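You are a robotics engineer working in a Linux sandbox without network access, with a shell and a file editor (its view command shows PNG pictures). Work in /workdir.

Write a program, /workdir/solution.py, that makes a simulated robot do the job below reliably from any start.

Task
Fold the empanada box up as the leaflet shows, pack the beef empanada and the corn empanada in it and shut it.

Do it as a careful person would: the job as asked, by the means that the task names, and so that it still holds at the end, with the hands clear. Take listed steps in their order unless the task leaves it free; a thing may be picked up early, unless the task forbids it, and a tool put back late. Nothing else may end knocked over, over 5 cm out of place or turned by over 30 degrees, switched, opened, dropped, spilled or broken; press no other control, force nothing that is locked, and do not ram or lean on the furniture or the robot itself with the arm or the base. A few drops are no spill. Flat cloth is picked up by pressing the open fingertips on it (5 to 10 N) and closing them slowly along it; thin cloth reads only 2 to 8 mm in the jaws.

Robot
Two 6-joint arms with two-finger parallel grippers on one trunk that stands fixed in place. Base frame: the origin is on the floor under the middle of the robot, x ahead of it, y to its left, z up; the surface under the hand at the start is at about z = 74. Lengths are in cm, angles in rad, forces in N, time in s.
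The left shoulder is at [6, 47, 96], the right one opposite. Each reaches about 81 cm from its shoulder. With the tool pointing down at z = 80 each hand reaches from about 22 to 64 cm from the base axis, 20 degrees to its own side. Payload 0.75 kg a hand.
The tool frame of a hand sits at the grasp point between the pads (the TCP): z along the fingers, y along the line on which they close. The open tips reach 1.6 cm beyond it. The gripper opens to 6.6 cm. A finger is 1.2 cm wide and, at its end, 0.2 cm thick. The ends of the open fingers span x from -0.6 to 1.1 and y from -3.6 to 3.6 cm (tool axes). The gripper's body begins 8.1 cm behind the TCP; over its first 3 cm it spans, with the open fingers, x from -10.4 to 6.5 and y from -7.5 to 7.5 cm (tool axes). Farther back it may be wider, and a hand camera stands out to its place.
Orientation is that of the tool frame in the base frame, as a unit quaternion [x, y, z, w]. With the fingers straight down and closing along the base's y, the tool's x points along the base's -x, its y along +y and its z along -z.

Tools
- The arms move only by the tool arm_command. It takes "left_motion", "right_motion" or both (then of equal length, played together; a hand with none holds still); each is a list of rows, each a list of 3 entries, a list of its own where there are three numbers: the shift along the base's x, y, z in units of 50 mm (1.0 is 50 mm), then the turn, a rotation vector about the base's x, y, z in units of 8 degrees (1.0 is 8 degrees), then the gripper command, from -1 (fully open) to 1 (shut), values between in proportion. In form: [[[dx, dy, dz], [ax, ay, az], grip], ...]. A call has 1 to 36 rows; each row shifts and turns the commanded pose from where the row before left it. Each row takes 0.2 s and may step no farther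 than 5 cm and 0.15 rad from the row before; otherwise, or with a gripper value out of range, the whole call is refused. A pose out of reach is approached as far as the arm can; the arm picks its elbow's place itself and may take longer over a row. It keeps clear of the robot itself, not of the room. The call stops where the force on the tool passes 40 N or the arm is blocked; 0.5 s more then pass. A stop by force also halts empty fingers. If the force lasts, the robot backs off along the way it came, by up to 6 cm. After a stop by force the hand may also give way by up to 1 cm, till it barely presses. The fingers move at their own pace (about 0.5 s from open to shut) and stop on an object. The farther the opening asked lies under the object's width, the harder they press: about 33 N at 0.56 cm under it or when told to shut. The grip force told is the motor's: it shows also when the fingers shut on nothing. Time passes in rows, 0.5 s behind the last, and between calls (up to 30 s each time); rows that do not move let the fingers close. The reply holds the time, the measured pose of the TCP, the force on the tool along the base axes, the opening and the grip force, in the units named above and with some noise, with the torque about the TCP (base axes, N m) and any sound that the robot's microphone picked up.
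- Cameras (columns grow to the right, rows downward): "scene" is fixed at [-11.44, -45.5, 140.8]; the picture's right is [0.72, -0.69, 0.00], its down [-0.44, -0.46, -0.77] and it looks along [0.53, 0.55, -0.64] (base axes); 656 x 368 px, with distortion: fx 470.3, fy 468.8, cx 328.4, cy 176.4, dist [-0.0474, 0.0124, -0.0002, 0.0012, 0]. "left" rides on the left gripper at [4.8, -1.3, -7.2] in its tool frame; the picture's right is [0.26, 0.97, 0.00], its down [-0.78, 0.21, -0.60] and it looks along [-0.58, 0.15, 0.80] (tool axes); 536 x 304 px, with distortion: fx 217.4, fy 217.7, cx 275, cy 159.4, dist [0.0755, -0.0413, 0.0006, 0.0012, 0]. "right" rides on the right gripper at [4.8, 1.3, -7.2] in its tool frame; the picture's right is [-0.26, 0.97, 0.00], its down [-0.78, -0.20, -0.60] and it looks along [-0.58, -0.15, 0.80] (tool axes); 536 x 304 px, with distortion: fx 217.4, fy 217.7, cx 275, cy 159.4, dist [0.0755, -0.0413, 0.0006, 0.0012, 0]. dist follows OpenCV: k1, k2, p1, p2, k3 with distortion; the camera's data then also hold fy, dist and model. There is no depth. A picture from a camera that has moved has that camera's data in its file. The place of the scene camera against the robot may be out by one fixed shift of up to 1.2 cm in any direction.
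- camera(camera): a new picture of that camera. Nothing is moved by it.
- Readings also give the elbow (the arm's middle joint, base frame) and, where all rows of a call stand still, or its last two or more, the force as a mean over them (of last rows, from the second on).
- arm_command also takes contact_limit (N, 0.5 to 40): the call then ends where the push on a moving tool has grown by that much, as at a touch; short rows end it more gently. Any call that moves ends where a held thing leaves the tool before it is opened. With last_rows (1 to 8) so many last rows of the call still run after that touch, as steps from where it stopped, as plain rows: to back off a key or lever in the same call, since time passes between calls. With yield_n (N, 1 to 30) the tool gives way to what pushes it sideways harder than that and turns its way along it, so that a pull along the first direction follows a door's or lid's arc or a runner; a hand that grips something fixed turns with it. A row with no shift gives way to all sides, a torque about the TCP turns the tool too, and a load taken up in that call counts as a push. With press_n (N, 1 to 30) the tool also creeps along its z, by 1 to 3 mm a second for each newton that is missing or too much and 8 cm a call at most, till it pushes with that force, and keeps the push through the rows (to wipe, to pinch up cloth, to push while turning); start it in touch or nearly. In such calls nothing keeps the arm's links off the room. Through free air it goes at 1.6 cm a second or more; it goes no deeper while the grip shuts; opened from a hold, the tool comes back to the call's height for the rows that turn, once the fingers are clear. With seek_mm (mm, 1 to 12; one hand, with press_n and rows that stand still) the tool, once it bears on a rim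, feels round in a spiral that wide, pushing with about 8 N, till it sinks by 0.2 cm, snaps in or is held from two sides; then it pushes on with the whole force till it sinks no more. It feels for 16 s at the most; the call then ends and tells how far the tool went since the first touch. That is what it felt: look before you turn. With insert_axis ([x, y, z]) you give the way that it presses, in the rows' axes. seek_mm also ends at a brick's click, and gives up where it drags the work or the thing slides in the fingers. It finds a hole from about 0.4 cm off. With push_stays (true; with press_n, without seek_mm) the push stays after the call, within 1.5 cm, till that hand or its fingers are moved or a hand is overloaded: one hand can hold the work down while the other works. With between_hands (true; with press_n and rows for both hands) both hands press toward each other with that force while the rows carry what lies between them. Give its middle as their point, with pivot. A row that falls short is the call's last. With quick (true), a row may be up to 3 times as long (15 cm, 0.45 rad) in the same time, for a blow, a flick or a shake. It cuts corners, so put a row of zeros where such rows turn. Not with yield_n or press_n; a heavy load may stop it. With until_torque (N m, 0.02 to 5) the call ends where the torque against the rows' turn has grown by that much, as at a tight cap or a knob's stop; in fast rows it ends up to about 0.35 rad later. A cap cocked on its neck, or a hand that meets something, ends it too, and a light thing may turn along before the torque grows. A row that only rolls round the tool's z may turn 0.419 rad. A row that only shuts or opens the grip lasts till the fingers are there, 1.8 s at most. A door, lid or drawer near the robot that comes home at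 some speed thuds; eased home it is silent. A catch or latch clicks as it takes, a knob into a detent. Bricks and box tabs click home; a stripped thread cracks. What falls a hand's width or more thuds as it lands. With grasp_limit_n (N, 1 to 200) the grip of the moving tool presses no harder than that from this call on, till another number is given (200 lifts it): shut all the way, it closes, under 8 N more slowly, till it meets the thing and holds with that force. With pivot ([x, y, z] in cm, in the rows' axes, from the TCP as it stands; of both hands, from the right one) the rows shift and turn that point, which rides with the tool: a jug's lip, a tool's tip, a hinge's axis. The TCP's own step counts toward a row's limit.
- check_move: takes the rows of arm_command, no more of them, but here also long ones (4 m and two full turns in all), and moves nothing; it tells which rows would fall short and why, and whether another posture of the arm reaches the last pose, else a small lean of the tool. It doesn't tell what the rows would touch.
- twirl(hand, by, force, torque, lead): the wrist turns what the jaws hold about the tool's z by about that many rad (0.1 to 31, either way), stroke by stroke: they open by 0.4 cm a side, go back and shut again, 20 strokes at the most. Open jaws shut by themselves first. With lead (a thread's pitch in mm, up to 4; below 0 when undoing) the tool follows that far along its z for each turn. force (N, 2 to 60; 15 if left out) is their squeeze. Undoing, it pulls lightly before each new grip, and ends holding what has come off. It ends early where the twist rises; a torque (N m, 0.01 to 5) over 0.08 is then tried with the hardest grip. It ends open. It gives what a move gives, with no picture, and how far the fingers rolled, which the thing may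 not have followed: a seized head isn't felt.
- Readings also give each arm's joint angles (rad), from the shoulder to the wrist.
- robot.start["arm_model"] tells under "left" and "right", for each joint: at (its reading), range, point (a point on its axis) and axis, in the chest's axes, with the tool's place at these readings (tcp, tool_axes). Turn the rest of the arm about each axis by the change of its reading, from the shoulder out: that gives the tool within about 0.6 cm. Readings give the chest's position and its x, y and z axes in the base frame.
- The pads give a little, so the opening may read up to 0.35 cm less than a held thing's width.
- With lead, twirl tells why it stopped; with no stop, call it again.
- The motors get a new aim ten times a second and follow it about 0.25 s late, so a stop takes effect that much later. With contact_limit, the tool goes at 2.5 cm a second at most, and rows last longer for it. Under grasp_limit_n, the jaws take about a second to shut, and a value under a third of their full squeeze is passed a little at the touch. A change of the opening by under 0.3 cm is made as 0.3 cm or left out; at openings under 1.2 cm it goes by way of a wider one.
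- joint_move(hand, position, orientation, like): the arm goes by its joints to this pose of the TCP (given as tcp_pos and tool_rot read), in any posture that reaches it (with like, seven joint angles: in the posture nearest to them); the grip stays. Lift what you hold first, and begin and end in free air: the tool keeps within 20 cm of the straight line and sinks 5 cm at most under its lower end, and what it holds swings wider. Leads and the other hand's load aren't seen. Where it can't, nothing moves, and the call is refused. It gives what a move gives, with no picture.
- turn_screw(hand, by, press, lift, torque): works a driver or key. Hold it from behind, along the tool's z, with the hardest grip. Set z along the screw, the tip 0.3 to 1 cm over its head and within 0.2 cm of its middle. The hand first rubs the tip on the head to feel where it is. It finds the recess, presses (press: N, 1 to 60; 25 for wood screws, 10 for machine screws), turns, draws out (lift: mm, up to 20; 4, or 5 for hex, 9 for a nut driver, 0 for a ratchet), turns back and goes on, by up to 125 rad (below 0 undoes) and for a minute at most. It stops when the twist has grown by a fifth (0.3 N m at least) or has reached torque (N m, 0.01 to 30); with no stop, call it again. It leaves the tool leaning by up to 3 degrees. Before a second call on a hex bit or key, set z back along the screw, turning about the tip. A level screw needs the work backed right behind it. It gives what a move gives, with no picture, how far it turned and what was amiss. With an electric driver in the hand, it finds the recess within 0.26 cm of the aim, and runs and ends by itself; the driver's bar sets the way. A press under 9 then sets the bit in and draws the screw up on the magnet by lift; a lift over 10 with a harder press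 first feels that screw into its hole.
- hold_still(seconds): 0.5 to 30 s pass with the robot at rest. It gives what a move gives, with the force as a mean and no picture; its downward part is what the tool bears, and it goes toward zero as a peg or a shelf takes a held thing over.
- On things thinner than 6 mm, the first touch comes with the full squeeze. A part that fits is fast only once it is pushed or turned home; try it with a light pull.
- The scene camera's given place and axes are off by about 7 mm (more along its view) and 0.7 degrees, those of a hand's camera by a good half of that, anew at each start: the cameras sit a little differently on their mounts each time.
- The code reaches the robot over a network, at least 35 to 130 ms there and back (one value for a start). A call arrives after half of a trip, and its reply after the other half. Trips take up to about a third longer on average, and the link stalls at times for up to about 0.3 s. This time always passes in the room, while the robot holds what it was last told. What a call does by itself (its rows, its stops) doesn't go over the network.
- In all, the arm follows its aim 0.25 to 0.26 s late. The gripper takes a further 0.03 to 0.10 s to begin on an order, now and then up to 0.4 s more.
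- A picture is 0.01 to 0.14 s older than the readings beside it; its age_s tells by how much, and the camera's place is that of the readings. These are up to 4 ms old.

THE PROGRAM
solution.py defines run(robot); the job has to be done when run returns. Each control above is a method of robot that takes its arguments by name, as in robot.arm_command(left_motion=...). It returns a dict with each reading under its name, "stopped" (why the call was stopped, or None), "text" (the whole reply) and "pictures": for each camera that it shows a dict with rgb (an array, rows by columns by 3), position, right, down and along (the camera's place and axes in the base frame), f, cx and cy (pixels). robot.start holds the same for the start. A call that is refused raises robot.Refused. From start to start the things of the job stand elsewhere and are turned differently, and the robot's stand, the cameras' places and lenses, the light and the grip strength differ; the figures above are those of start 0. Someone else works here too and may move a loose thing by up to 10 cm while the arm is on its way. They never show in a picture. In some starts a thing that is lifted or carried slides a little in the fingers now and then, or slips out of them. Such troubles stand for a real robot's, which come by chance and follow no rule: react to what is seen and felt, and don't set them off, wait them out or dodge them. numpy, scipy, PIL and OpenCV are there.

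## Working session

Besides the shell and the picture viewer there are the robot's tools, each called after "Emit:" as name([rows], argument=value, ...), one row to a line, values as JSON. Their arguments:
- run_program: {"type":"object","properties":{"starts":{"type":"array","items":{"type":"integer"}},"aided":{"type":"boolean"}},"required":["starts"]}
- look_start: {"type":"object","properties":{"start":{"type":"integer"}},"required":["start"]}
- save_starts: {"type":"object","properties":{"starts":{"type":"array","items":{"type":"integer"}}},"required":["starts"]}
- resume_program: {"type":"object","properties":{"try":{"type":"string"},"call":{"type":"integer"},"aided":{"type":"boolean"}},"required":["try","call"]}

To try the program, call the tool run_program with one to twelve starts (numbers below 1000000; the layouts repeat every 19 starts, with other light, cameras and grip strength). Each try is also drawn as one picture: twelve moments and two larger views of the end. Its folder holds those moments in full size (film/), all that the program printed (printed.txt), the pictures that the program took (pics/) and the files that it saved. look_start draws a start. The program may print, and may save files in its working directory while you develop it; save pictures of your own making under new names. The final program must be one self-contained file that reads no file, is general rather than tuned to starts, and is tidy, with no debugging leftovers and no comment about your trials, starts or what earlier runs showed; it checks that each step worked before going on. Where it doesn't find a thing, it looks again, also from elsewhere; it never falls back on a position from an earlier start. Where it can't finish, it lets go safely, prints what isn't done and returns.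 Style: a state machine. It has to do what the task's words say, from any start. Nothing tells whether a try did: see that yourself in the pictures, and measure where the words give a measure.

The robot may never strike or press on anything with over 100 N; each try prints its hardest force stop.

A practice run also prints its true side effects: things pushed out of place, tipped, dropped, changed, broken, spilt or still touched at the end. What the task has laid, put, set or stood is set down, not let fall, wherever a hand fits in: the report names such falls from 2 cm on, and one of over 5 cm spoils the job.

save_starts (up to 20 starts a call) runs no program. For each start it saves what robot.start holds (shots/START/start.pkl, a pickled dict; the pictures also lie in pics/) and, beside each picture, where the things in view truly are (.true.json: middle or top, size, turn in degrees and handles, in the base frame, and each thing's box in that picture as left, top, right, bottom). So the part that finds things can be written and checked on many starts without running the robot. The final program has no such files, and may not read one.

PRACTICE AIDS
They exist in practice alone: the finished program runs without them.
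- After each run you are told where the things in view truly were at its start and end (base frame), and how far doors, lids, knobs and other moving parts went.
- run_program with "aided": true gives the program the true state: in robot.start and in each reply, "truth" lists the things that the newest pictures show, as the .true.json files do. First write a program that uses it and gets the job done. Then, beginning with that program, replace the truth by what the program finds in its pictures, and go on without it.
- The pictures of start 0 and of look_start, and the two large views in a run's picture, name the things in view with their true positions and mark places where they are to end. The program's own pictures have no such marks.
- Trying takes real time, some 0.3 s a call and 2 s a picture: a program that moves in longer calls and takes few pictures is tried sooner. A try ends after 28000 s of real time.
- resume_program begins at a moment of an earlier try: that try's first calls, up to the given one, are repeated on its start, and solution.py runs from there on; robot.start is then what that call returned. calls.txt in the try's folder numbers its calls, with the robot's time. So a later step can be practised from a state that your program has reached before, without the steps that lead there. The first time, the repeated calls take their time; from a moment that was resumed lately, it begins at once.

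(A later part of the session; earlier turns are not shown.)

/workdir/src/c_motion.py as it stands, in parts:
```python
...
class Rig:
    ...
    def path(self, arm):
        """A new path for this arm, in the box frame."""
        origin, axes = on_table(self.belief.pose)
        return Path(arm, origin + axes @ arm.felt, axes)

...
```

```bash
cd /workdir && ls runs/071_start11/p5[4-9]* runs/071_start18/p59* runs/071_start18/p6* | sed 's/.*\///' | tr '\n' ' '; python3 - <<'E'
import cv2,numpy as np
fs=['runs/071_start11/p546_right.png','runs/071_start11/p548_right.png','runs/071_start18/p591_right.png','runs/071_start18/p593_right.png']
import os
ims=[cv2.resize(cv2.imread(f),None,fx=1.6,fy=1.6,interpolation=cv2.INTER_CUBIC) for f in fs if os.path.exists(f)]
print(len(ims))
while len(ims)%2: ims.append(ims[0]*0)
cv2.imwrite('v/a.png',np.vstack([np.hstack(ims[i:i+2]) for i in range(0,len(ims),2)]))
E
W=150 ./lg 071_start18 '== 584 pack' | grep -E "take|pastries|JOB" | cut -c1-190 | head -40
```

```text
p541_right.png p543_right.png p546_right.png p548_right.png p559_left.png p560_scene.png p563_right.png p565_right.png p567_right.png p569_right.png p580_left.png p581_scene.png p584_right.png p586_right.png p588_right.png p590_right.png p591_right.png p593_right.png p604_left.png p605_scene.png p610_right.png p612_right.png p614_right.png p616_right.png p627_left.png p628_scene.png p631_right.png p633_right.png p635_right.png p637_right.png p649_left.png p650_scene.png p653_right.png p655_right.png p657_right.png p659_right.png p664_right.png p665_scene.png p670_right.png p672_right.png p674_right.png p676_right.png p687_left.png p688_scene.png p691_right.png p693_right.png p695_right.png p697_right.png 4
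  587 pastries [([33.2, -26.8], 77), ([42.5, -30.0], 63)] true [([32.7, -26.9, 76.1], 78.0), ([42.2, -30.1, 76.1], 63.0)]
JOB Pack empanada 1.00 right (22, 0, 1, -1, 1) hold None at [35.2, 9.0],-4 cpu0
  591 pastries [([33.3, -27.0], 78), ([42.0, -31.3], 71)] true [([32.7, -26.9, 76.1], 78.0), ([42.2, -30.1, 76.1], 63.0)]
592 take |r e[-0.1,0.04,0.12] 0.2 F[1,-1,2] | 34.9,9.3,-4 
594 take |r e[-0.06,0.11,0] 0.4 F[-0,0,2] | 34.9,9.3,-4 
595 take |r e[0.05,0.28,-0.07] 0.3 F[0,0,3] o3.36/2 | 34.9,9.3,-4 
596 take |r e[0,-0,0] 0.0 F[0,0,-0] o2.01/2 | 34.9,9.3,-4  stopped in row 1 (right hand): the held thing left the tool TROUBLE stopped in row 1 (right
!! pack: Trouble stopped in row 1 (right hand): the held thing left the tool @ pack do run take play play play
  610 pastries [] true [([33.4, -25.0, 76.1], 73.0), ([42.2, -30.1, 76.1], 63.0)]
  612 pastries [([34.2, -24.8], 68), ([42.5, -30.0], 63)] true [([33.4, -25.0, 76.1], 73.0), ([42.2, -30.1, 76.1], 63.0)]
JOB Pack empanada 1.00 right (22, 0, 1, -1, 1) hold None at [35.1, 9.1],-4 cpu0
  614 pastries [([33.6, -25.0], 71), ([42.0, -31.2], 71)] true [([33.4, -25.0, 76.1], 73.0), ([42.2, -30.1, 76.1], 63.0)]
615 take |r e[-0.18,0.04,0.02] 0.4 F[-0,-1,1] | 34.9,9.3,-4 
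617 take |r e[-0.12,0.04,0.05] 0.3 F[0,-1,2] | 34.9,9.3,-4 
618 take |r e[-0.15,0.12,-0.04] 0.3 F[0,-2,2] o3.48/4 | 34.9,9.3,-4 
619 take |r e[0,0,0] 0.0 F[-0,0,0] o0.33/0 | 34.9,9.3,-4  stopped in row 4 (right hand): the held thing left the tool TROUBLE stopped in row 4 (right 
!! pack: Trouble stopped in row 4 (right hand): the held thing left the tool @ pack do run take play play play
  631 pastries [] true [([33.2, -24.9, 76.1], 72.0), ([42.2, -30.1, 76.1], 63.0)]
  633 pastries [([33.1, -24.9], 72), ([42.2, -30.3], 63)] true [([33.2, -24.9, 76.1], 72.0), ([42.2, -30.1, 76.1], 63.0)]
JOB Pack empanada 1.00 right (22, 0, 1, -1, 1) hold None at [35.1, 9.2],-4 cpu0
  635 pastries [([33.7, -24.9], 71), ([42.1, -30.9], 69)] true [([33.2, -24.9, 76.1], 72.0), ([42.2, -30.1, 76.1], 63.0)]
636 take |r e[-0.13,0.04,-0.09] 0.2 F[0,-1,2] | 34.9,9.3,-4 
638 take |r e[-0.04,-0,0.02] 0.4 F[0,-1,2] | 34.9,9.3,-4 
640 take |r e[-0.05,0.17,-0.04] 0.5 F[-1,1,-2] o3.09/3 | 34.9,9.3,-4 
641 take |r e[0,-0,0] 0.0 F[1,0,-3] o1.5/0 | 34.9,9.3,-4  stopped in row 5 (right hand): the held thing left the tool TROUBLE stopped in row 5 (right 
!! pack: Trouble stopped in row 5 (right hand): the held thing left the tool @ pack do run take play play play
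  653 pastries [] true [([34.2, -23.5, 76.1], 72.0), ([42.2, -30.1, 76.1], 63.0)]
  655 pastries [([34.2, -23.6], 73), ([42.2, -30.3], 64)] true [([34.2, -23.5, 76.1], 72.0), ([42.2, -30.1, 76.1], 63.0)]
JOB Pack empanada 1.00 right (22, 0, 1, -1, 1) hold None at [35.1, 9.2],-4 cpu0
  657 pastries [([34.6, -23.6], 71), ([42.5, -30.1], 62)] true [([34.2, -23.5, 76.1], 72.0), ([42.2, -30.1, 76.1], 63.0)]
658 take |r e[-0.27,0.09,-0.03] 0.3 F[0,-1,2] | 34.9,9.3,-4 
660 take |r e[-0.14,-0.06,0.06] 0.4 F[1,-2,2] | 34.9,9.3,-4 
661 take |r e[-0.11,0.22,-0.07] 0.3 F[0,-1,1] o3.45/4 | 34.9,9.3,-4 
662 take |r e[0.05,-0.02,0] 0.3 F[-1,-0,-4] o3.45/4 | 34.9,9.3,-4 
  670 pastries [([31.7, 10.0], 89)] true [([31.5, 10.2, 75.6], 87.0), ([42.2, -30.1, 76.1], 63.0)]
  672 pastries [([42.5, -30.0], 64)] true [([31.5, 10.2, 75.6], 87.0), ([42.2, -30.1, 76.1], 63.0)]
JOB Pack empanada 1.00 right (32, 0, -1, 1, 1) hold None at [34.9, 9.1],-3 cpu0
  674 pastries [([42.2, -30.2], 64)] true [([31.5, 10.2, 75.6], 87.0), ([42.2, -30.1, 76.1], 63.0)]
675 take |r e[-0.09,0.38,0.06] 0.5 F[-1,0,2] | 34.9,9.3,-4 
677 take |r e[-0.02,0.37,0.04] 0.6 F[-2,2,2] | 34.9,9.3,-4 
```

View /workdir/v/a.png

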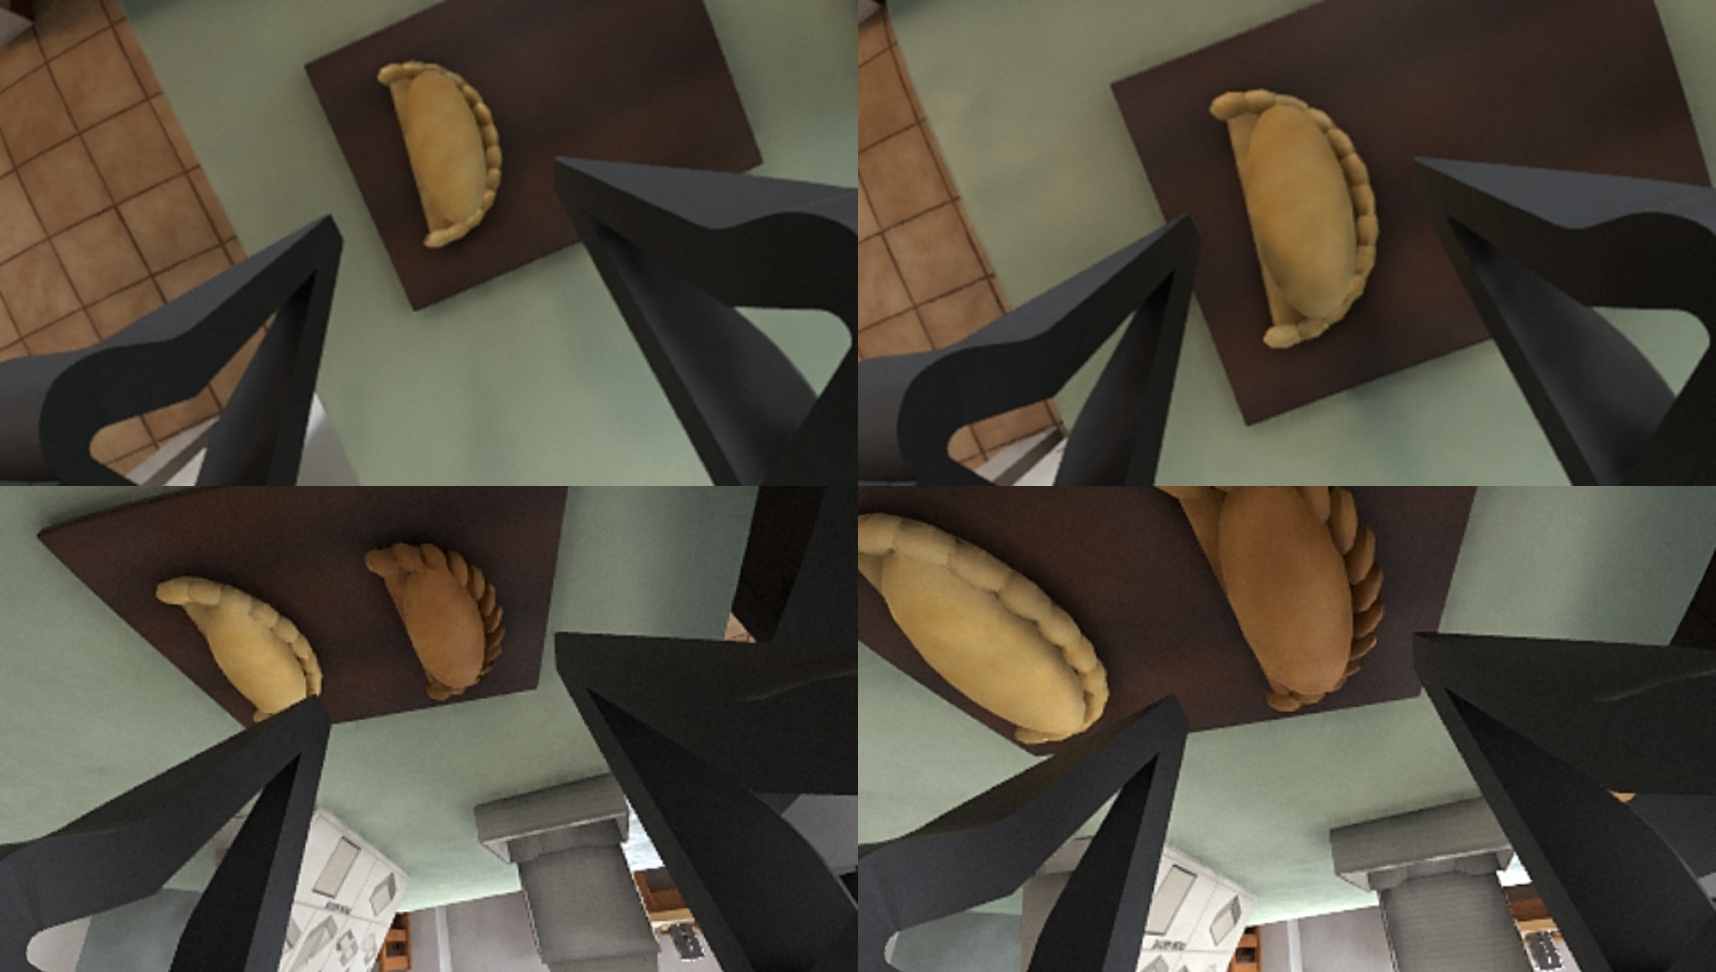

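```bash
cd /workdir && cat src/c_motion.py
```

```text
# ---------------------------------------------------------------- moving

FULL_SQUEEZE = 200


class Trouble(Exception):
    """A step did not go as it should."""


class NoWay(Trouble):
    """A hand cannot get there; nothing has been moved."""


class Path:
    """True tool poses, one per row, each with a jaw gap and the force that the tool is to exert."""

    def __init__(self, arm, origin=ZERO, axes=np.eye(3)):
        self.arm, self.origin, self.axes, self.keys = arm, origin, axes, []
        p, R = arm.aim()
        self.p, self.R = (p - origin) @ axes, axes.T @ R
        self.gap, self.push, self.pivot = arm.gap, arm.push @ axes, arm.pivot

    def put(self, point, R, pivot=None, gap=None, push=None):
        """One row that puts `pivot` (tool frame), where the push acts, at `point`."""
        self.pivot = self.pivot if pivot is None else pivot
        self.gap = self.gap if gap is None else gap
        self.push = self.push if push is None else vec(push)
        self.p, self.R = point - R @ self.pivot, R
        self.keys.append((self.origin + self.axes @ self.p, self.axes @ R, self.gap,
                          self.axes @ self.push, self.pivot))
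        return self

    def to(self, point=None, R=None, pivot=None, gap=None, push=None, step=2.5, twist=0.1, rows=1):
        """A straight line of the pivot, with an even turn and an even change of the push."""
        pivot = self.pivot if pivot is None else pivot
        start, axes, force = self.p + self.R @ pivot, self.R, self.push
        shift = ZERO if point is None else point - start
        rotation = ZERO if R is None else rotvec(R @ axes.T)
        more = ZERO if push is None else vec(push) - force
        rows = int(np.ceil(max(rows, norm(shift) / step, norm(rotation) / twist)))
        for share in np.arange(1, rows + 1) / rows:
            self.put(start + share * shift, turn(share * rotation) @ axes, pivot, gap, force + share * more)
        return self

    def by(self, shift, **options):
        return self.to(self.p + self.R @ self.pivot + shift, **options)


class Arm:
    """Turns true poses into rows, making up for the joints' friction, sag and softness."""

    def __init__(self, hand, belief):
        self.hand, self.belief = hand, belief
        self.gap, self.push, self.pivot, self.mounted, self.view = OPEN, ZERO, TIP, False, None
        self.unsure = False  # after a stop the commanded pose is only known roughly
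        self.felt = ZERO  # how far from its believed place this hand has felt the box to be

    def read(self, reply):
        self.read_p = vec(reply[self.hand + '_tcp_pos'])
        self.read_R = Rotation.from_quat(reply[self.hand + '_tool_rot']).as_matrix()
        self.q = inverse(self.hand, self.read_p, self.read_R)
        listed = np.delete(vec(reply[self.hand + '_joint angles']), 2)
        if not np.abs(self.q - listed).max() < 0.02:
            self.q = listed
        self.opening, self.force = reply[self.hand + '_opening'], vec(reply[self.hand + '_ft_force'])

    def pose(self):
        return self.belief.tool(self.hand, self.q)

    def point(self, pivot=TIP):
        p, R = self.pose()
        return p + R @ pivot

    def holds_card(self):
        return 0.08 < self.opening < 0.5

    def aim(self):
        return self.belief.tool(self.hand, self.aim_q)

    def lag(self, q):
        """How far the joints sag, and how far friction holds them back."""
        weight = gravity_torques(self.hand, q)
        return (-weight * vec(0, 0.0029, 0.0024, 0.013, 0.027, 0),
                vec(0.0045, 0.003 + 0.0013 * abs(weight[1]), 0.0075, 0.0025, 0.0018, 0.004))

    def settle(self, commanded=None):
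        """Aim at where the arm now is; `commanded` is the pose that the robot holds, if that has changed."""
        self.commanded = self.commanded if commanded is None else commanded
        self.aim_q, self.push = self.q, ZERO
        sag, band = self.lag(self.q)
        lead = np.nan_to_num(inverse(self.hand, *self.commanded) - self.q) - sag
        self.friction = np.clip(lead / band, -1, 1)
        self.rest = lead - band * self.friction

    def row(self, p, R, gap, push, pivot):
        """Shift and turn of the commanded pose that bring the tool to this true pose with this push."""
        self.key = p, R, gap, push, pivot
        q = self.belief.joints(self.hand, p, R)
        moved = q - self.aim_q
        self.friction = np.clip(self.friction + moved / 0.001, -1, 1)
        self.rest = self.rest * np.exp(-np.abs(moved) / 0.02)
        sag, band = self.lag(q)
        p, R, points, axes = linkage(self.hand, q)
        torques = np.cross(axes, p + R @ pivot - points) @ push / 100
        p, R = linkage(self.hand, q + sag + band * self.friction + self.rest + torques / JOINT_STIFFNESS)[:2]
        shift, rotation = p - self.commanded[0], rotvec(R @ self.commanded[1].T)
        self.commanded, self.aim_q, self.gap, self.push, self.pivot = (p, R), q, gap, push, pivot
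        return shift, rotation, 1 - 2 * gap / OPEN


class Rig:
    """The robot's two arms and three cameras."""

    def __init__(self, robot):
        self.robot, self.belief, self.room, self.wary = robot, Belief(), Room(), True
        self.clicks, self.squeeze, self.dead_ends = 0, FULL_SQUEEZE, []
        self.setbacks = defaultdict(list)  # for each kind of step and part, the stances in which it went wrong
        self.arms = {hand: Arm(hand, self.belief) for hand in SIGN}
        self.left, self.right = self.arms['left'], self.arms['right']
        self.read(robot.start)
        for arm in self.arms.values():
            arm.settle((arm.read_p, arm.read_R))

    def read(self, reply):
        self.reply = reply
        self.clicks += sum(line.count('click') for line in reply['text'].splitlines() if 'heard' in line)
        for arm in self.arms.values():
            arm.read(reply)

    def view(self, camera, picture=None):
        view = View(picture or self.robot.camera(camera=camera)['pictures'][camera])
        view.camera = camera
        if camera in self.arms:
            arm = self.arms[camera]
            view.joints, view.mount = arm.q, (arm.read_R.T @ view.R, (view.t - arm.read_p) @ arm.read_R)
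        self.hide_hands(view)
        if self.room.table is not None:
            R, eye = self.belief.camera(view)
            pixels = np.indices(view.light.shape)[::-1].reshape(2, -1).T
            view.backdrop = self.room.bare_table(eye, view.rays(pixels, R)).reshape(view.light.shape)
        return view

    def hide_hands(self, view):
        """Blank out the parts of a view that show the robot's hands."""
        R, t = self.belief.camera(view)
        mask = np.zeros(view.light.shape, np.uint8)
        for arm in self.arms.values():
            p, axes = arm.pose()
            if arm.hand == view.camera:
                for side in (1, -1):
                    corners = (FINGER_HULL + arm.opening / 2 * EY) * [1, side, 1]
                    pixels = view.project(p + corners @ axes.T, R, t)[0]
                    cv2.fillConvexPoly(mask, cv2.convexHull(pixels.round().astype(np.int32)), 1)
            else:
                pixels, depth = view.project(hand_balls(p, axes, arm.opening), R, t)
                for pixel, distance, radius in zip(pixels, depth, RADII):
                    if distance > 2 * radius:
                        cv2.circle(mask, pixel.round().astype(int).tolist(), int(view.focal[0] * radius / distance), 1, -1)
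        view.blank_out(mask)

    def path(self, arm):
        """A new path for this arm, in the box frame."""
        origin, axes = on_table(self.belief.pose)
        return Path(arm, origin + axes @ arm.felt, axes)

    def on_box(self, point):
        origin, axes = on_table(self.belief.pose)
        return (point - origin) @ axes

    def play(self, *paths, holding=False):
        """Play paths together; raises Trouble where one is out of reach or is cut short.

        Card that leaves the fingers ends the paths only if a hand was meant to be `holding` it.
        """
        length = max(len(path.keys) for path in paths)
        keys = {path.arm: path.keys + path.keys[-1:] * (length - len(path.keys)) for path in paths}
        for arm, own in keys.items():
            q = self.belief.joints(arm.hand, *(vec([key[k] for key in own]) for k in (0, 1)), sag=False)
            if joint_margin(q, JOINT_SPARE).min() < 0:
                raise NoWay(f'out of the {arm.hand} arm\'s reach')
        for _ in range(6):
            pressing = {arm: arm.key for arm in self.arms.values() if arm not in keys and arm.push.any()}
            done = self.send(keys)
            if done is None:
                return
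            for arm in self.arms.values() if self.reply['stopped'] else keys:
                arm.settle(linkage(arm.hand, arm.q + arm.lag(arm.q)[0])[:2])
                arm.unsure = True
            if holding or 'left the tool' not in (self.reply['stopped'] or ''):
                break
            keys, length = {arm: own[done:] for arm, own in keys.items()}, length - done
            keys.update({arm: [key] * length for arm, key in pressing.items()})
        raise Trouble(self.reply['stopped'] or 'a move fell short')

    def send(self, keys):
        """Command the arms through these keys; None if all went well, else how many were done."""
        rows, numbers = {arm.hand + '_motion': [] for arm in keys}, []
        for number, moment in enumerate(zip(*keys.values())):
            steps = [arm.row(*key) for arm, key in zip(keys, moment)]
            parts = 1 + int(max(max(norm(shift) / 4.8, norm(rotation) / 0.143) for shift, rotation, _ in steps))
            numbers += [number] * parts
            for motion, (shift, rotation, grip) in zip(rows.values(), steps):
                motion += [[(shift / 5 / parts).tolist(), (deg(rotation) / 8 / parts).tolist(), float(grip)]] * parts
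        for first in range(0, len(numbers), 36):
            motions = {name: motion[first:first + 36] for name, motion in rows.items()}
            self.read(self.robot.arm_command(**motions, grasp_limit_n=self.squeeze))
            if self.reply['stopped'] or 'out of reach' in self.reply['text']:
                row = re.search(r'row (\d+)', self.reply['stopped'] or '')
                return numbers[min(first + (int(row[1]) - 1 if row else 35), len(numbers) - 1)]
        return None

    def miss(self, arm):
        """How far an arm's pivot is from where it is meant to be, in the box frame."""
        p, R = arm.aim()
        return (arm.point(arm.pivot) - p - R @ arm.pivot) @ turn_z(self.belief.pose[2])

    def feel_on(self, arm, way, slack):
        """Let a pushing tool go on along `way` till something holds it up, and shift its paths by as much."""
        before = arm.felt
        for _ in range(3):
            more = min(self.miss(arm) @ way - slack, 0.5)
            if more < 0.07:
                return
            arm.felt = arm.felt + more * way
            self.play(self.path(arm).by(more * way, rows=2).to(rows=2))
        arm.felt = before

    def wait(self, seconds):
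        self.read(self.robot.hold_still(seconds=seconds))

    def jump(self, arm, q):
        """A move by the joints through free air, which also fixes the commanded pose."""
        p, R = linkage(arm.hand, q)[:2]
        self.read(self.robot.joint_move(hand=arm.hand, position=p.tolist(), like=np.insert(q, 2, 0).tolist(),
                                        orientation=Rotation.from_matrix(R).as_quat().tolist()))
        arm.settle((p, R))
        arm.unsure = False

    def clearance(self, points):
        """Distance of points from the table, the things on it and the standing parts of the box."""
        gaps = np.minimum(self.room.clearance(points), points[..., 2] - TABLE)
        if self.belief.has_box:
            gaps = np.minimum(gaps, cKDTree(standing_points(self.belief.angles)).query(self.on_box(points))[0])
        return gaps

    def leeway(self, arm, joints, gap):
        """The least gap between a hand at these joint angles and the things round it or the other arm."""
        other = self.arms[OTHER[arm.hand]]
        balls = vec([hand_balls(*self.belief.tool(arm.hand, q), gap) for q in joints])
        gaps = self.clearance(balls)
        balls = np.concatenate([balls, [forearm_balls(arm.hand, q) for q in joints]], 1)
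        others = np.concatenate([hand_balls(*other.pose(), other.gap), forearm_balls(other.hand, other.q)])
        radii = np.concatenate([RADII, [3.3] * 4])
        return min((gaps - RADII).min(), apart(balls, radii, others[None], radii).min())

    def travel(self, arm, p, R, gap=OPEN, pivot=TIP):
        """Through free air to a tool pose in the base frame, by the lowest way that keeps clear."""
        (p0, R0), best, arm.felt = arm.aim(), None, ZERO
        for rise, drop in ((0, 0), (3, 3), (0, 8), (8, 0), (8, 8), (14, 14), (20, 20)):
            level = max(p0[2] + rise, p[2] + drop)
            stops = vec([arm.aim_q, self.belief.joints(arm.hand, vec(*p0[:2], level if rise else p0[2]), R0),
                         self.belief.joints(arm.hand, vec(*p[:2], level if drop else p[2]), R),
                         self.belief.joints(arm.hand, p, R)])
            if joint_margin(stops[1:], JOINT_SPARE).min() < 0:
                continue
            joints = np.concatenate([np.linspace(a, b, 2 + int(np.abs((b - a) * [18, 18, 14, 9, 9, 8]).max()))[1:]
                                     for a, b in zip(stops, stops[1:]) if np.abs(b - a).max() > 0.02]
                                    + [stops[-1:]])
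            leeway = min(self.leeway(arm, joints, max(gap, arm.gap)), 2.5)
            if best is None or leeway > best[0] + 0.3:
                best = leeway, joints
            if leeway >= 2.2:
                break
        if best is None or best[0] < min(0, self.leeway(arm, [arm.aim_q], max(gap, arm.gap)) - 0.3):
            raise NoWay(f'no free way for the {arm.hand} hand')
        path = Path(arm)
        for q in best[1]:
            there, axes = self.belief.tool(arm.hand, q)
            path.put(there + axes @ pivot, axes, pivot, gap, ZERO)
        self.play(path)
        if arm.unsure or np.abs((arm.q - arm.aim_q) * [1.5, 1.5, 1.2, 1, 1, 1]).max() > 0.022:
            self.jump(arm, arm.aim_q)
            self.play(Path(arm).to(p + R @ pivot, R, rows=2))

    def approach(self, arm, point, R, pivot, gap):
        """Travel till `pivot` is at a point of the box frame, if need be by way of the parking place."""
        origin, axes = on_table(self.belief.pose)
        goal = origin + axes @ (point - R @ pivot), axes @ R, gap, pivot
        try:
            self.travel(arm, *goal)
        except NoWay:
            park(self, arm)
            self.travel(arm, *goal)
```

```bash
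cd /workdir && grep -n "feel_on\|\.felt" src/*.py | grep -v c_motion; grep -n "^TIP\|^OPEN\|^FULL_SQ\| TIP,.*=\|^TABLE\|^HALF" src/*.py
```

```text
src/f_steps.py:63:        landing, arm.felt = self.at(way, self.width + 0.6, 0), ZERO
src/f_steps.py:66:        rig.feel_on(arm, -UP, 0)
src/f_steps.py:67:        arm.felt = arm.felt + rig.miss(arm) * UP
src/f_steps.py:73:        rig.feel_on(arm, -self.out, 0.12)
src/a_geom.py:15:TABLE = 74.0
src/a_geom.py:75:OPEN = 6.6
src/a_geom.py:76:TIP = vec(0.35, 0, 1.78)
src/a_geom.py:140:HALF = 0.15
src/c_motion.py:5:FULL_SQUEEZE = 200
src/f_steps.py:568:                path.put(*self.grip(way, stop, depth), TIP, push=push * self.along(stop[0] + 90))
src/f_steps.py:671:            rig.play(rig.path(arm).to(self.PINCH, self.axes(way, lean), TIP, 0, rows=4).to(rows=2))
```

```bash
cd /workdir && sed -n 1,135p src/f_steps.py
```

```text
# ---------------------------------------------------------------- folding

TRAY_FLAT = ('floor', 'front', 'top', 'inner', 'back')
CREASING = 20
LIFTED_FLAP = (1, 32)  # lifting the lid leaves its flap straight or buckled


def with_angle(angles, name, degrees):
    return np.where(np.arange(COUNT) == INDEX[name], rad(degrees), angles)


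def with_stand(angles, back, slope):
    """The angles with the back wall at one angle and the lid at a slope against the table."""
    return with_angle(with_angle(angles, 'back', back), 'lid', slope - back)


def lying_flat(angles, names):
    """Those of these panels that lie on the table."""
    return [name for name in names if np.abs(angles[MOVED_BY[INDEX[name]]]).sum() < rad(6)]


class EdgeLift(Job):
    """Carries a flat panel's edge up on a leaning fingertip."""

    PUSH, CARRY, GAP = 9.0, 40, OPEN

    def __init__(self, name, width, places, leans, skews=(0, -30, 30)):
        i = INDEX[name]
        self.name, self.width, self.hinge, self.out, self.axis = name, width, HINGE[i], OUT[i], AXIS[i]
        self.ways = [(place, skew, side, lean) for place in places for skew in skews for side in (1, -1)
                     for lean in leans]

    def like(self, way):
        return -abs(way[1]) / 150 - way[3] / 150

    def load(self, way, spots):
        return self.PUSH * np.abs((spots - self.hinge) @ self.axis - way[0])

    def tool(self, way):
        """The tool's axes, and the leading corner of its lower fingertip."""
        _, skew, side, lean = way[:4]
        out = turn_z(rad(skew)) @ self.out
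        R = tool_axes(leaning(-out, lean), side * out)
        return R, finger(side, self.GAP) - 0.5 * EX * np.sign(np.round(R[:, 0] @ self.out, 3))

    def at(self, way, out, height):
        return self.hinge + way[0] * self.axis + out * self.out + (height - HALF) * UP

    def along(self, degrees):
        return np.cos(rad(degrees)) * self.out + np.sin(rad(degrees)) * UP

    def on(self, way, degrees, radius, under=0.0):
        return self.hinge + way[0] * self.axis + radius * self.along(degrees) - under * self.along(degrees + 90)

    def hover(self, way):
        R, pivot = self.tool(way)
        return self.at(way, self.width + 0.7, 4.0), R, pivot, self.GAP

    def touch_down(self, rig, arm, way):
        """Set the fingertip on the table outside the edge, and take the table's level from that."""
        landing, arm.felt = self.at(way, self.width + 0.6, 0), ZERO
        path = rig.path(arm).to(landing + 0.7 * UP, *self.tool(way), self.GAP)
        rig.play(path.to(landing, push=-4 * UP, step=0.25).to(rows=1))
        rig.feel_on(arm, -UP, 0)
        arm.felt = arm.felt + rig.miss(arm) * UP

    def lift_edge(self, rig, arm, holder, way):
        """Press on the edge and carry it up far enough to leave a lasting bend."""
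        rig.play(rig.path(arm).to(self.at(way, self.width, 0), push=-self.PUSH * self.out - 2 * UP, rows=6),
                 rig.path(holder).to(rows=2).to(push=self.press + (self.PUSH - 5) * self.out, rows=4))
        rig.feel_on(arm, -self.out, 0.12)
        path = rig.path(arm)
        for height in np.concatenate([np.arange(1, 7) * 0.07, np.arange(0.7, rad(self.CARRY) * self.width, 0.35)]):
            degrees = deg(height / self.width)
            path.put(self.on(way, degrees, self.width, HALF), path.R, push=-self.PUSH * self.along(degrees)
                     + min(self.PUSH / 4, 6 * height - 2) * self.along(degrees + 90))
        rig.play(path)

    def take_edge(self, rig, arm, holder, way, point, R, raised):
        """Lift the edge unless it is `raised`, get a finger under it and grip at `point`."""
        for attempt in range(4):
            self.touch_down(rig, arm, way)
            if attempt or not raised:
                self.lift_edge(rig, arm, holder, way)
                rig.play(rig.path(arm).to(self.on(way, 0.6 * self.CARRY, self.width + 0.6), push=ZERO, rows=4)
                         .to(self.at(way, self.width + 0.9, 0.5), step=1.0), rig.path(holder).to(push=self.press, rows=4))
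            path = rig.path(arm).to(self.at(way, self.width + 0.9, 0.5), R, finger(way[2]), push=ZERO)
            path.to(self.at(way, self.width - 0.9, 0.55), rows=3).to(point, pivot=TIP, gap=4.0, rows=3)
            rig.play(path.to(gap=0, rows=4).to(rows=2))
            if arm.holds_card():
                return
            rig.play(rig.path(arm).to(gap=OPEN, rows=2).to(*EdgeLift.hover(self, way)))
        raise Trouble('the edge did not come up')


class SideStart(EdgeLift):
    """Gets a side off the table: lifts the tip of one of its ears, grips that and pulls the side up by it."""

    PUSH, CARRY, RAISE = 7.0, 45, 42

    def __init__(self, ear, angles):
        super().__init__(ear, WIDTH[INDEX[ear]], (0,), (14, 26), (0, -25, 25))
        self.ways = [(*way, slant) for way in self.ways for slant in (0, 14, 28)]
        self.side = PARENT[INDEX[ear]]
        self.outcome = {NAMES[self.side]: 11, ear: 9}
        panels = ('floor', 'back', 'lid') if 'back' in ear else ('floor', 'front')
        self.prepare(holds_on(panels, standing_points(angles, with_angle(angles, NAMES[self.side], self.RAISE))))

    def like(self, way):
        return super().like(way) - way[4] / 200

    def load(self, way, spots):
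        return np.maximum(super().load(way, spots), np.interp(spots @ self.out, (-7, 5, 11, 14), (144, 0, 30, 75)))

    def grip(self, way, raised=0.0):
        """The fingertips' place and the tool's axes on the ear, with the side at this angle."""
        slope, swing = 90 - max(way[3], 33), turn(rad(raised) * AXIS[self.side])
        fingers = -np.cos(rad(way[4])) * self.along(slope) - np.sin(rad(way[4])) * OUT[self.side]
        return (HINGE[self.side] + swing @ (self.on(way, slope, 2.6) - HINGE[self.side]),
                swing @ tool_axes(fingers, -way[2] * self.along(slope + 90)))

    def flatten(self, way, out, height):
        return self.at(way, out, height) - 0.8 * OUT[self.side], self.tool(way)[0], TIP, 0

    def keys(self, way):
        (R, pivot), (point, axes) = self.tool(way), self.grip(way, 15)
        return tool_keys([(self.at(way, self.width + 1, 0), R, pivot, OPEN), (self.on(way, self.CARRY, self.width), R, pivot, OPEN),
                          *((*self.grip(way, raised), TIP, 3) for raised in np.linspace(0, self.RAISE, 4)),
                          (point - 4.5 * axes[:, 2], axes, TIP, 3), self.flatten(way, 3.7, 0.35)])

    def perform(self, rig, arm, holder, way):
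        self.take_edge(rig, arm, holder, way, *self.grip(way), rig.belief.angle(self.name) > 12)
        path = rig.path(arm)
```

```bash
cd /workdir && cat src/j_main.py
```

```text
# ---------------------------------------------------------------- the job, state by state

class GiveUp(Exception):
    """A step has failed too often."""


class OutOfReach(Trouble):
    """There is no place for the box at which the hands can do a step."""


def let_go(rig):
    """Take the load off both hands, open them, and draw them back out of the box."""
    for arm in sorted(rig.arms.values(), key=lambda arm: arm.push[2], reverse=True):
        gap = min(max(arm.gap, arm.opening + 2.0), OPEN) if arm.opening > 0.08 else arm.gap
        for way in (-arm.aim()[1][:, 2], UP) if norm(arm.aim()[0] - PARKED[arm.hand]) > 3 else ():
            try:
                rig.play(Path(arm).to(gap=gap, push=ZERO, rows=3).by(6 * way, step=1.0))
                break
            except Trouble:
                continue
    rig.squeeze = FULL_SQUEEZE
    for _ in range(2):
        for arm in rig.arms.values():
            try:
                park(rig, arm)
            except Trouble:
                continue


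class Packer:
    """The state machine. Each state does one piece of work, or finds that none is left, and names the next state."""

    WORK = {'survey': 'find the box', 'sides': 'fold up the sides', 'ears': 'fold in the ears',
            'front': 'lock the front wall', 'lid': 'lift the lid', 'wings': 'fold the wings',
            'flap': 'fold the flap', 'back': 'raise the back wall', 'pack': 'pack the empanadas', 'shut': 'shut the box'}
    MOST_TRIES, MOST_TROUBLES, GOOD_ENOUGH = 5, 8, 0.55

    def __init__(self, robot):
        self.rig, self.state = Rig(robot), 'survey'
        self.tries, self.troubles, self.started = Counter(), Counter(), set()
        self.doubtful, self.other_shape, self.packed = None, {}, []

    def run(self):
        while self.state != 'done':
            try:
                self.state = self.step()
            except (Trouble, GiveUp, self.rig.robot.Refused) as trouble:
                print(f'{self.state}: {trouble}')
                let_go(self.rig)
                self.troubles[self.state] += 1
                if isinstance(trouble, GiveUp) or self.troubles[self.state] >= self.MOST_TROUBLES:
                    left = list(self.WORK)[list(self.WORK).index(self.state):]
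                    print('Not done:', ', '.join(self.WORK[state] for state in left))
                    return
                self.doubtful = (self.doubtful or []) if self.state != 'survey' else None
                self.rig.wary = not isinstance(trouble, Moved)
        park(self.rig, *self.rig.arms.values())
        print('The box is folded, packed and shut.')

    def step(self):
        self.look_again()
        return getattr(self, self.state)()

    def look_again(self):
        """Look at the box, if anything has happened to it; if it is lost, the last step may have ended otherwise."""
        if self.doubtful is None:
            return
        belief, before = self.rig.belief, self.rig.belief.pose
        try:
            inspect(self.rig, self.doubtful)
        except Lost:
            shape, self.other_shape = self.other_shape, {name: belief.angle(name) for name in self.other_shape}
            belief.expect_angles(shape)
            raise
        self.rig.wary |= norm(belief.pose - before) > 1.5
        self.doubtful, self.other_shape = None, {}

    def short_of(self, name, degrees):
        """Whether a hinge is still short of an angle; a little less will do after each try."""
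        return self.rig.belief.angle(name) < degrees - 3 * self.tries[name]

    def choose(self, jobs, also, needed):
        """The job that is easiest now, with its stance; first moves the box if none is easy enough."""
        rig = self.rig

        def best(pose, least=0.0):
            options = [(*stance, job) for job in jobs for stance in [job.stance(rig, pose, least)] if stance]
            return max(options, default=(0,),
                       key=lambda option: option[0] - 0.2 * len(rig.setbacks[type(option[-1]), option[-1].name]))

        def suits(pose, least):
            score = best(pose, least)[0]
            return min(score, 0.5 + 0.5 * (also.stance(rig, pose) or (0,))[0]) if score and also else score

        for _ in range(4):
            score = best(rig.belief.pose)[0]
            move = score < self.GOOD_ENOUGH and plan_move(rig, suits, score + 0.15 * (score > 0), jobs[0].home)
            if not move:
                break
            self.doubtful = []
            move_box(rig, *move)
            self.look_again()
        score, *stance = best(rig.belief.pose)
        if score <= needed:
            raise OutOfReach(f'the hands cannot get at the {jobs[0].name}')
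        return stance

    def do(self, *jobs, also=None, needed=0.0):
        *stance, job = self.choose(jobs, also, needed)
        if self.tries[job.name] >= self.MOST_TRIES:
            raise GiveUp(f'the {job.name} does not come right')
        before, self.other_shape = {name: self.rig.belief.angle(name) for name in job.outcome}, job.outcome
        try:
            job.run(self.rig, *stance)
        except NoWay:
            self.rig.dead_ends.append((job.name, *stance[:2], self.rig.belief.pose))
            raise
        except Trouble as trouble:
            self.rig.setbacks[type(job), job.name] += [] if isinstance(trouble, Moved) else [stance]
            raise
        finally:
            self.doubtful = job.watched
        self.tries[job.name] += 1
        self.rig.setbacks[type(job), job.name].append(stance)  # should it be needed again, this way has not done it
        self.troubles.clear()
        self.rig.wary, self.other_shape = True, before
        self.look_again()
        return job

    def survey(self):
        survey(self.rig)
        return 'sides'

    def sides(self):
        angles = self.rig.belief.angles
        jobs = [Fold('side' + end, angles) for end in '+-' if end in self.started and self.short_of('side' + end, 77)]
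        jobs += [SideStart(ear + end, angles) for end in '+-' if end not in self.started
                 for ear in ('back ear', 'front ear')]
        if not jobs:
            self.tries -= Counter({name: self.MOST_TRIES for name in NAMES if 'ear' in name})
            return 'ears'
        job = self.do(*jobs)
        if isinstance(job, SideStart):
            self.started.add(job.name[-1])
        elif self.rig.belief.angle(job.name) < 20:
            self.started.remove(job.name[-1])
        return 'sides'

    def ears(self):
        jobs = [Ear(ear + end, self.rig.belief.angles) for ear, least in (('front ear', 62), ('back ear', 81))
                for end in '+-' if self.short_of(ear + end, least)]
        if not jobs:
            return 'front'
        self.do(*jobs)
        return 'ears'

    def front(self):
        belief = self.rig.belief
        front, curl = belief.angle('front'), belief.angle('top') + belief.angle('inner')
        if front > 80 and curl > 160:
            belief.expect_angles(FrontRoll.LATCHED, 0.5)
            return 'lid'
        creased = 'top' in self.started and front + curl > (125 if front > 40 else 70)
        job = (FrontRoll if creased else TopRecrease if curl > 60 else TopCrease)(belief.angles)
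        try:
            self.do(job, needed=0.0 if self.lid_is_up() else 0.2)
            self.started = self.started - {'top'} if creased else self.started | {'top'}
        except OutOfReach:
            if self.lid() == 'wings':  # with its lid up the box is shorter and can go nearer to the other hand
                raise
        return 'front'

    def lid_is_up(self):
        return self.rig.belief.angle('back') + self.rig.belief.angle('lid') > 30

    def lid(self):
        if self.lid_is_up():
            return 'wings'
        self.do(LidLift(self.rig.belief.angles))
        return 'lid'

    def wings(self):
        jobs = [(WingTwist if self.rig.belief.angle(name) < 55 else WingPinch)(name, self.rig.belief.angles)
                for name in ('wing+', 'wing-') if self.short_of(name, 90)]
        if not jobs:
            return 'flap'
        self.do(*jobs)
        return 'wings'

    def flap(self):
        self.do(FlapTwist(self.rig.belief.angles))
        return 'flap' if self.short_of('back', 12) else 'back'

    def back(self):
        self.do(BackWall(self.rig.belief.angles))
        return 'back' if self.short_of('back', 30) else 'pack'

    def loose_pastry(self):
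        """An empanada that is not in the tray yet."""
        rig = self.rig
        board = [] if rig.room.board is None else [rig.room.board]
        for spot in (*board, *LOOKOUTS['right'], rig.belief.pose - (0, 12, 0)):
            view = look_down(rig, rig.right, spot)
            if board:
                pose, score = locate_board(rig.belief, [view], board[0], (12, 12, 0.5))
                rig.room.board = pose if score > 0.55 else rig.room.board
            for pose in find_pastries(rig, view):
                if not in_tray(rig, pose):
                    return pose
        raise Trouble('no empanada was found')

    def pack(self):
        rig = self.rig
        if self.tries['empanada'] or self.troubles['pack']:
            view = look_down(rig, rig.right, rig.belief.pose)
            self.packed = [pose for pose in find_pastries(rig, view) if in_tray(rig, pose)]
        good = [pose for pose in self.packed if well_packed(rig, pose)]
        if len(good) == 2:
            return 'shut'
        askew = [pose for pose in self.packed if not well_packed(rig, pose)]
        pastry = askew[0] if askew else self.loose_pastry()
        taken = [np.sign(rig.on_box(vec(*pose[:2], TABLE))[0]) for pose in good + askew[1:]]
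        job = Pack(rig, pastry, [half for half in (1, -1) if half not in taken])
        if askew and not job.stance(rig, rig.belief.pose):
            if len(self.packed) == 2:
                return 'shut'
            job = Pack(rig, self.loose_pastry(), [-np.sign(rig.on_box(vec(*pastry[:2], TABLE))[0])])
        self.do(job, also=Shut(rig.belief.angles))
        return 'pack'

    def shut(self):
        self.do(Shut(self.rig.belief.angles))
        back, lid = self.rig.belief.angle('back'), self.rig.belief.angle('lid')
        return 'done' if back > 76 and back + lid > 173 else 'shut'


def run(robot):
    Packer(robot).run()
```

```bash
cd /workdir && ls runs/066_start2 | grep -v "^[pv][0-9]" ; tail -5 runs/066_start2/printed.txt | cut -c1-300; W=170 ./lg 066_start2 '== .* pack' | sed -n 1,24p | cut -c1-200
```

```text
calls.txt
film
film.png
log.txt
pics
printed.txt
snaps.pkl
solution.py
pack: the empanada is not in the fingers
The box is folded, packed and shut.
== 466 pack t=1467 wall=2602 cpu=170
  469 pastries [([36.7, -25.8], -70), ([46.3, -23.8], -87)] true [([35.9, -26.0, 76.1], 108.0), ([45.7, -24.1, 76.1], 93.0)]
JOB Pack empanada 0.98 right (12, 0, -1, -1, 1) hold None at [34.5, 9.0],0 cpu0
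  471 pastries [([36.8, -25.8], -69), ([46.4, -23.9], -89)] true [([35.9, -26.0, 76.1], 108.0), ([45.7, -24.1, 76.1], 93.0)]
472 take |r e[-0.08,-0.04,0.17] 0.4 F[-0,1,2] | 33.9,9.0,0 
474 take |r e[0.05,-0.1,0.2] 0.3 F[-1,1,2] | 33.9,9.0,0 
475 take |r e[0.09,-0.14,0.11] 0.4 F[-1,0,5] o4.23/4 | 33.9,9.0,0 
476 take |r e[0.05,-0.22,-0.01] 0.3 F[1,0,-4] o4.23/4 | 33.9,9.0,0 
477 STOP at key 10 stopped in row 11 (right hand): the held thing left the tool 33.9,9.0,0 
477 swing |r e[0,0,0] 0.0 F[-0,-0,0] o1.53/0 | 33.9,9.0,0  stopped in row 11 (right hand): the held thing left the tool TROUBLE stopped in row 11 (right hand): the held t
!! pack: Trouble the empanada is not in the fingers @ pack do run check_hold
== 481 pack t=1505 wall=2644 cpu=170
486 INSPECT err[0.7, 0.3],-0.3  | 33.9,9.0,0  cpu1
  491 pastries [] true [([39.0, -17.4, 76.0], 78.0), ([45.7, -24.1, 76.1], 93.0)]
  493 pastries [([39.5, -17.2], 79), ([46.3, -23.9], -86)] true [([39.0, -17.4, 76.0], 78.0), ([45.7, -24.1, 76.1], 93.0)]
JOB Pack empanada 1.00 right (22, 0, 1, -1, 1) hold None at [34.6, 9.3],-0 cpu0
  495 pastries [([39.8, -16.7], 82), ([46.4, -23.7], -89)] true [([39.0, -17.4, 76.0], 78.0), ([45.7, -24.1, 76.1], 93.0)]
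496 take |r e[-0.07,0.2,-0.07] 0.2 F[-0,0,2] | 33.9,9.0,0 
498 take |r e[-0.16,0.25,0.44] 0.3 F[-10,10,17] o6.45/0 | 33.9,9.0,0 
499 take |r e[0.05,-0.76,0.41] 1.5 F[0,-2,6] o4.28/4 | 33.9,9.0,0 
500 take |r e[-0.03,0.05,-0.07] 0.3 F[-1,1,-4] o4.27/3 | 33.9,9.0,0 
501 swing |r e[-0.16,0.09,-0.12] 0.1 F[-3,-6,1] o4.27/2 | 33.9,9.0,0 
504 set_down |r e[-0.22,-0.04,-0.03] 0.3 F[-2,-4,1] o4.26/3 | 33.9,9.0,0 
505 set_down |r e[-0.13,0.08,-0.02] 0.3 F[-0,-1,1] o5.46/0 | 33.6,8.9,-1 B=43
```

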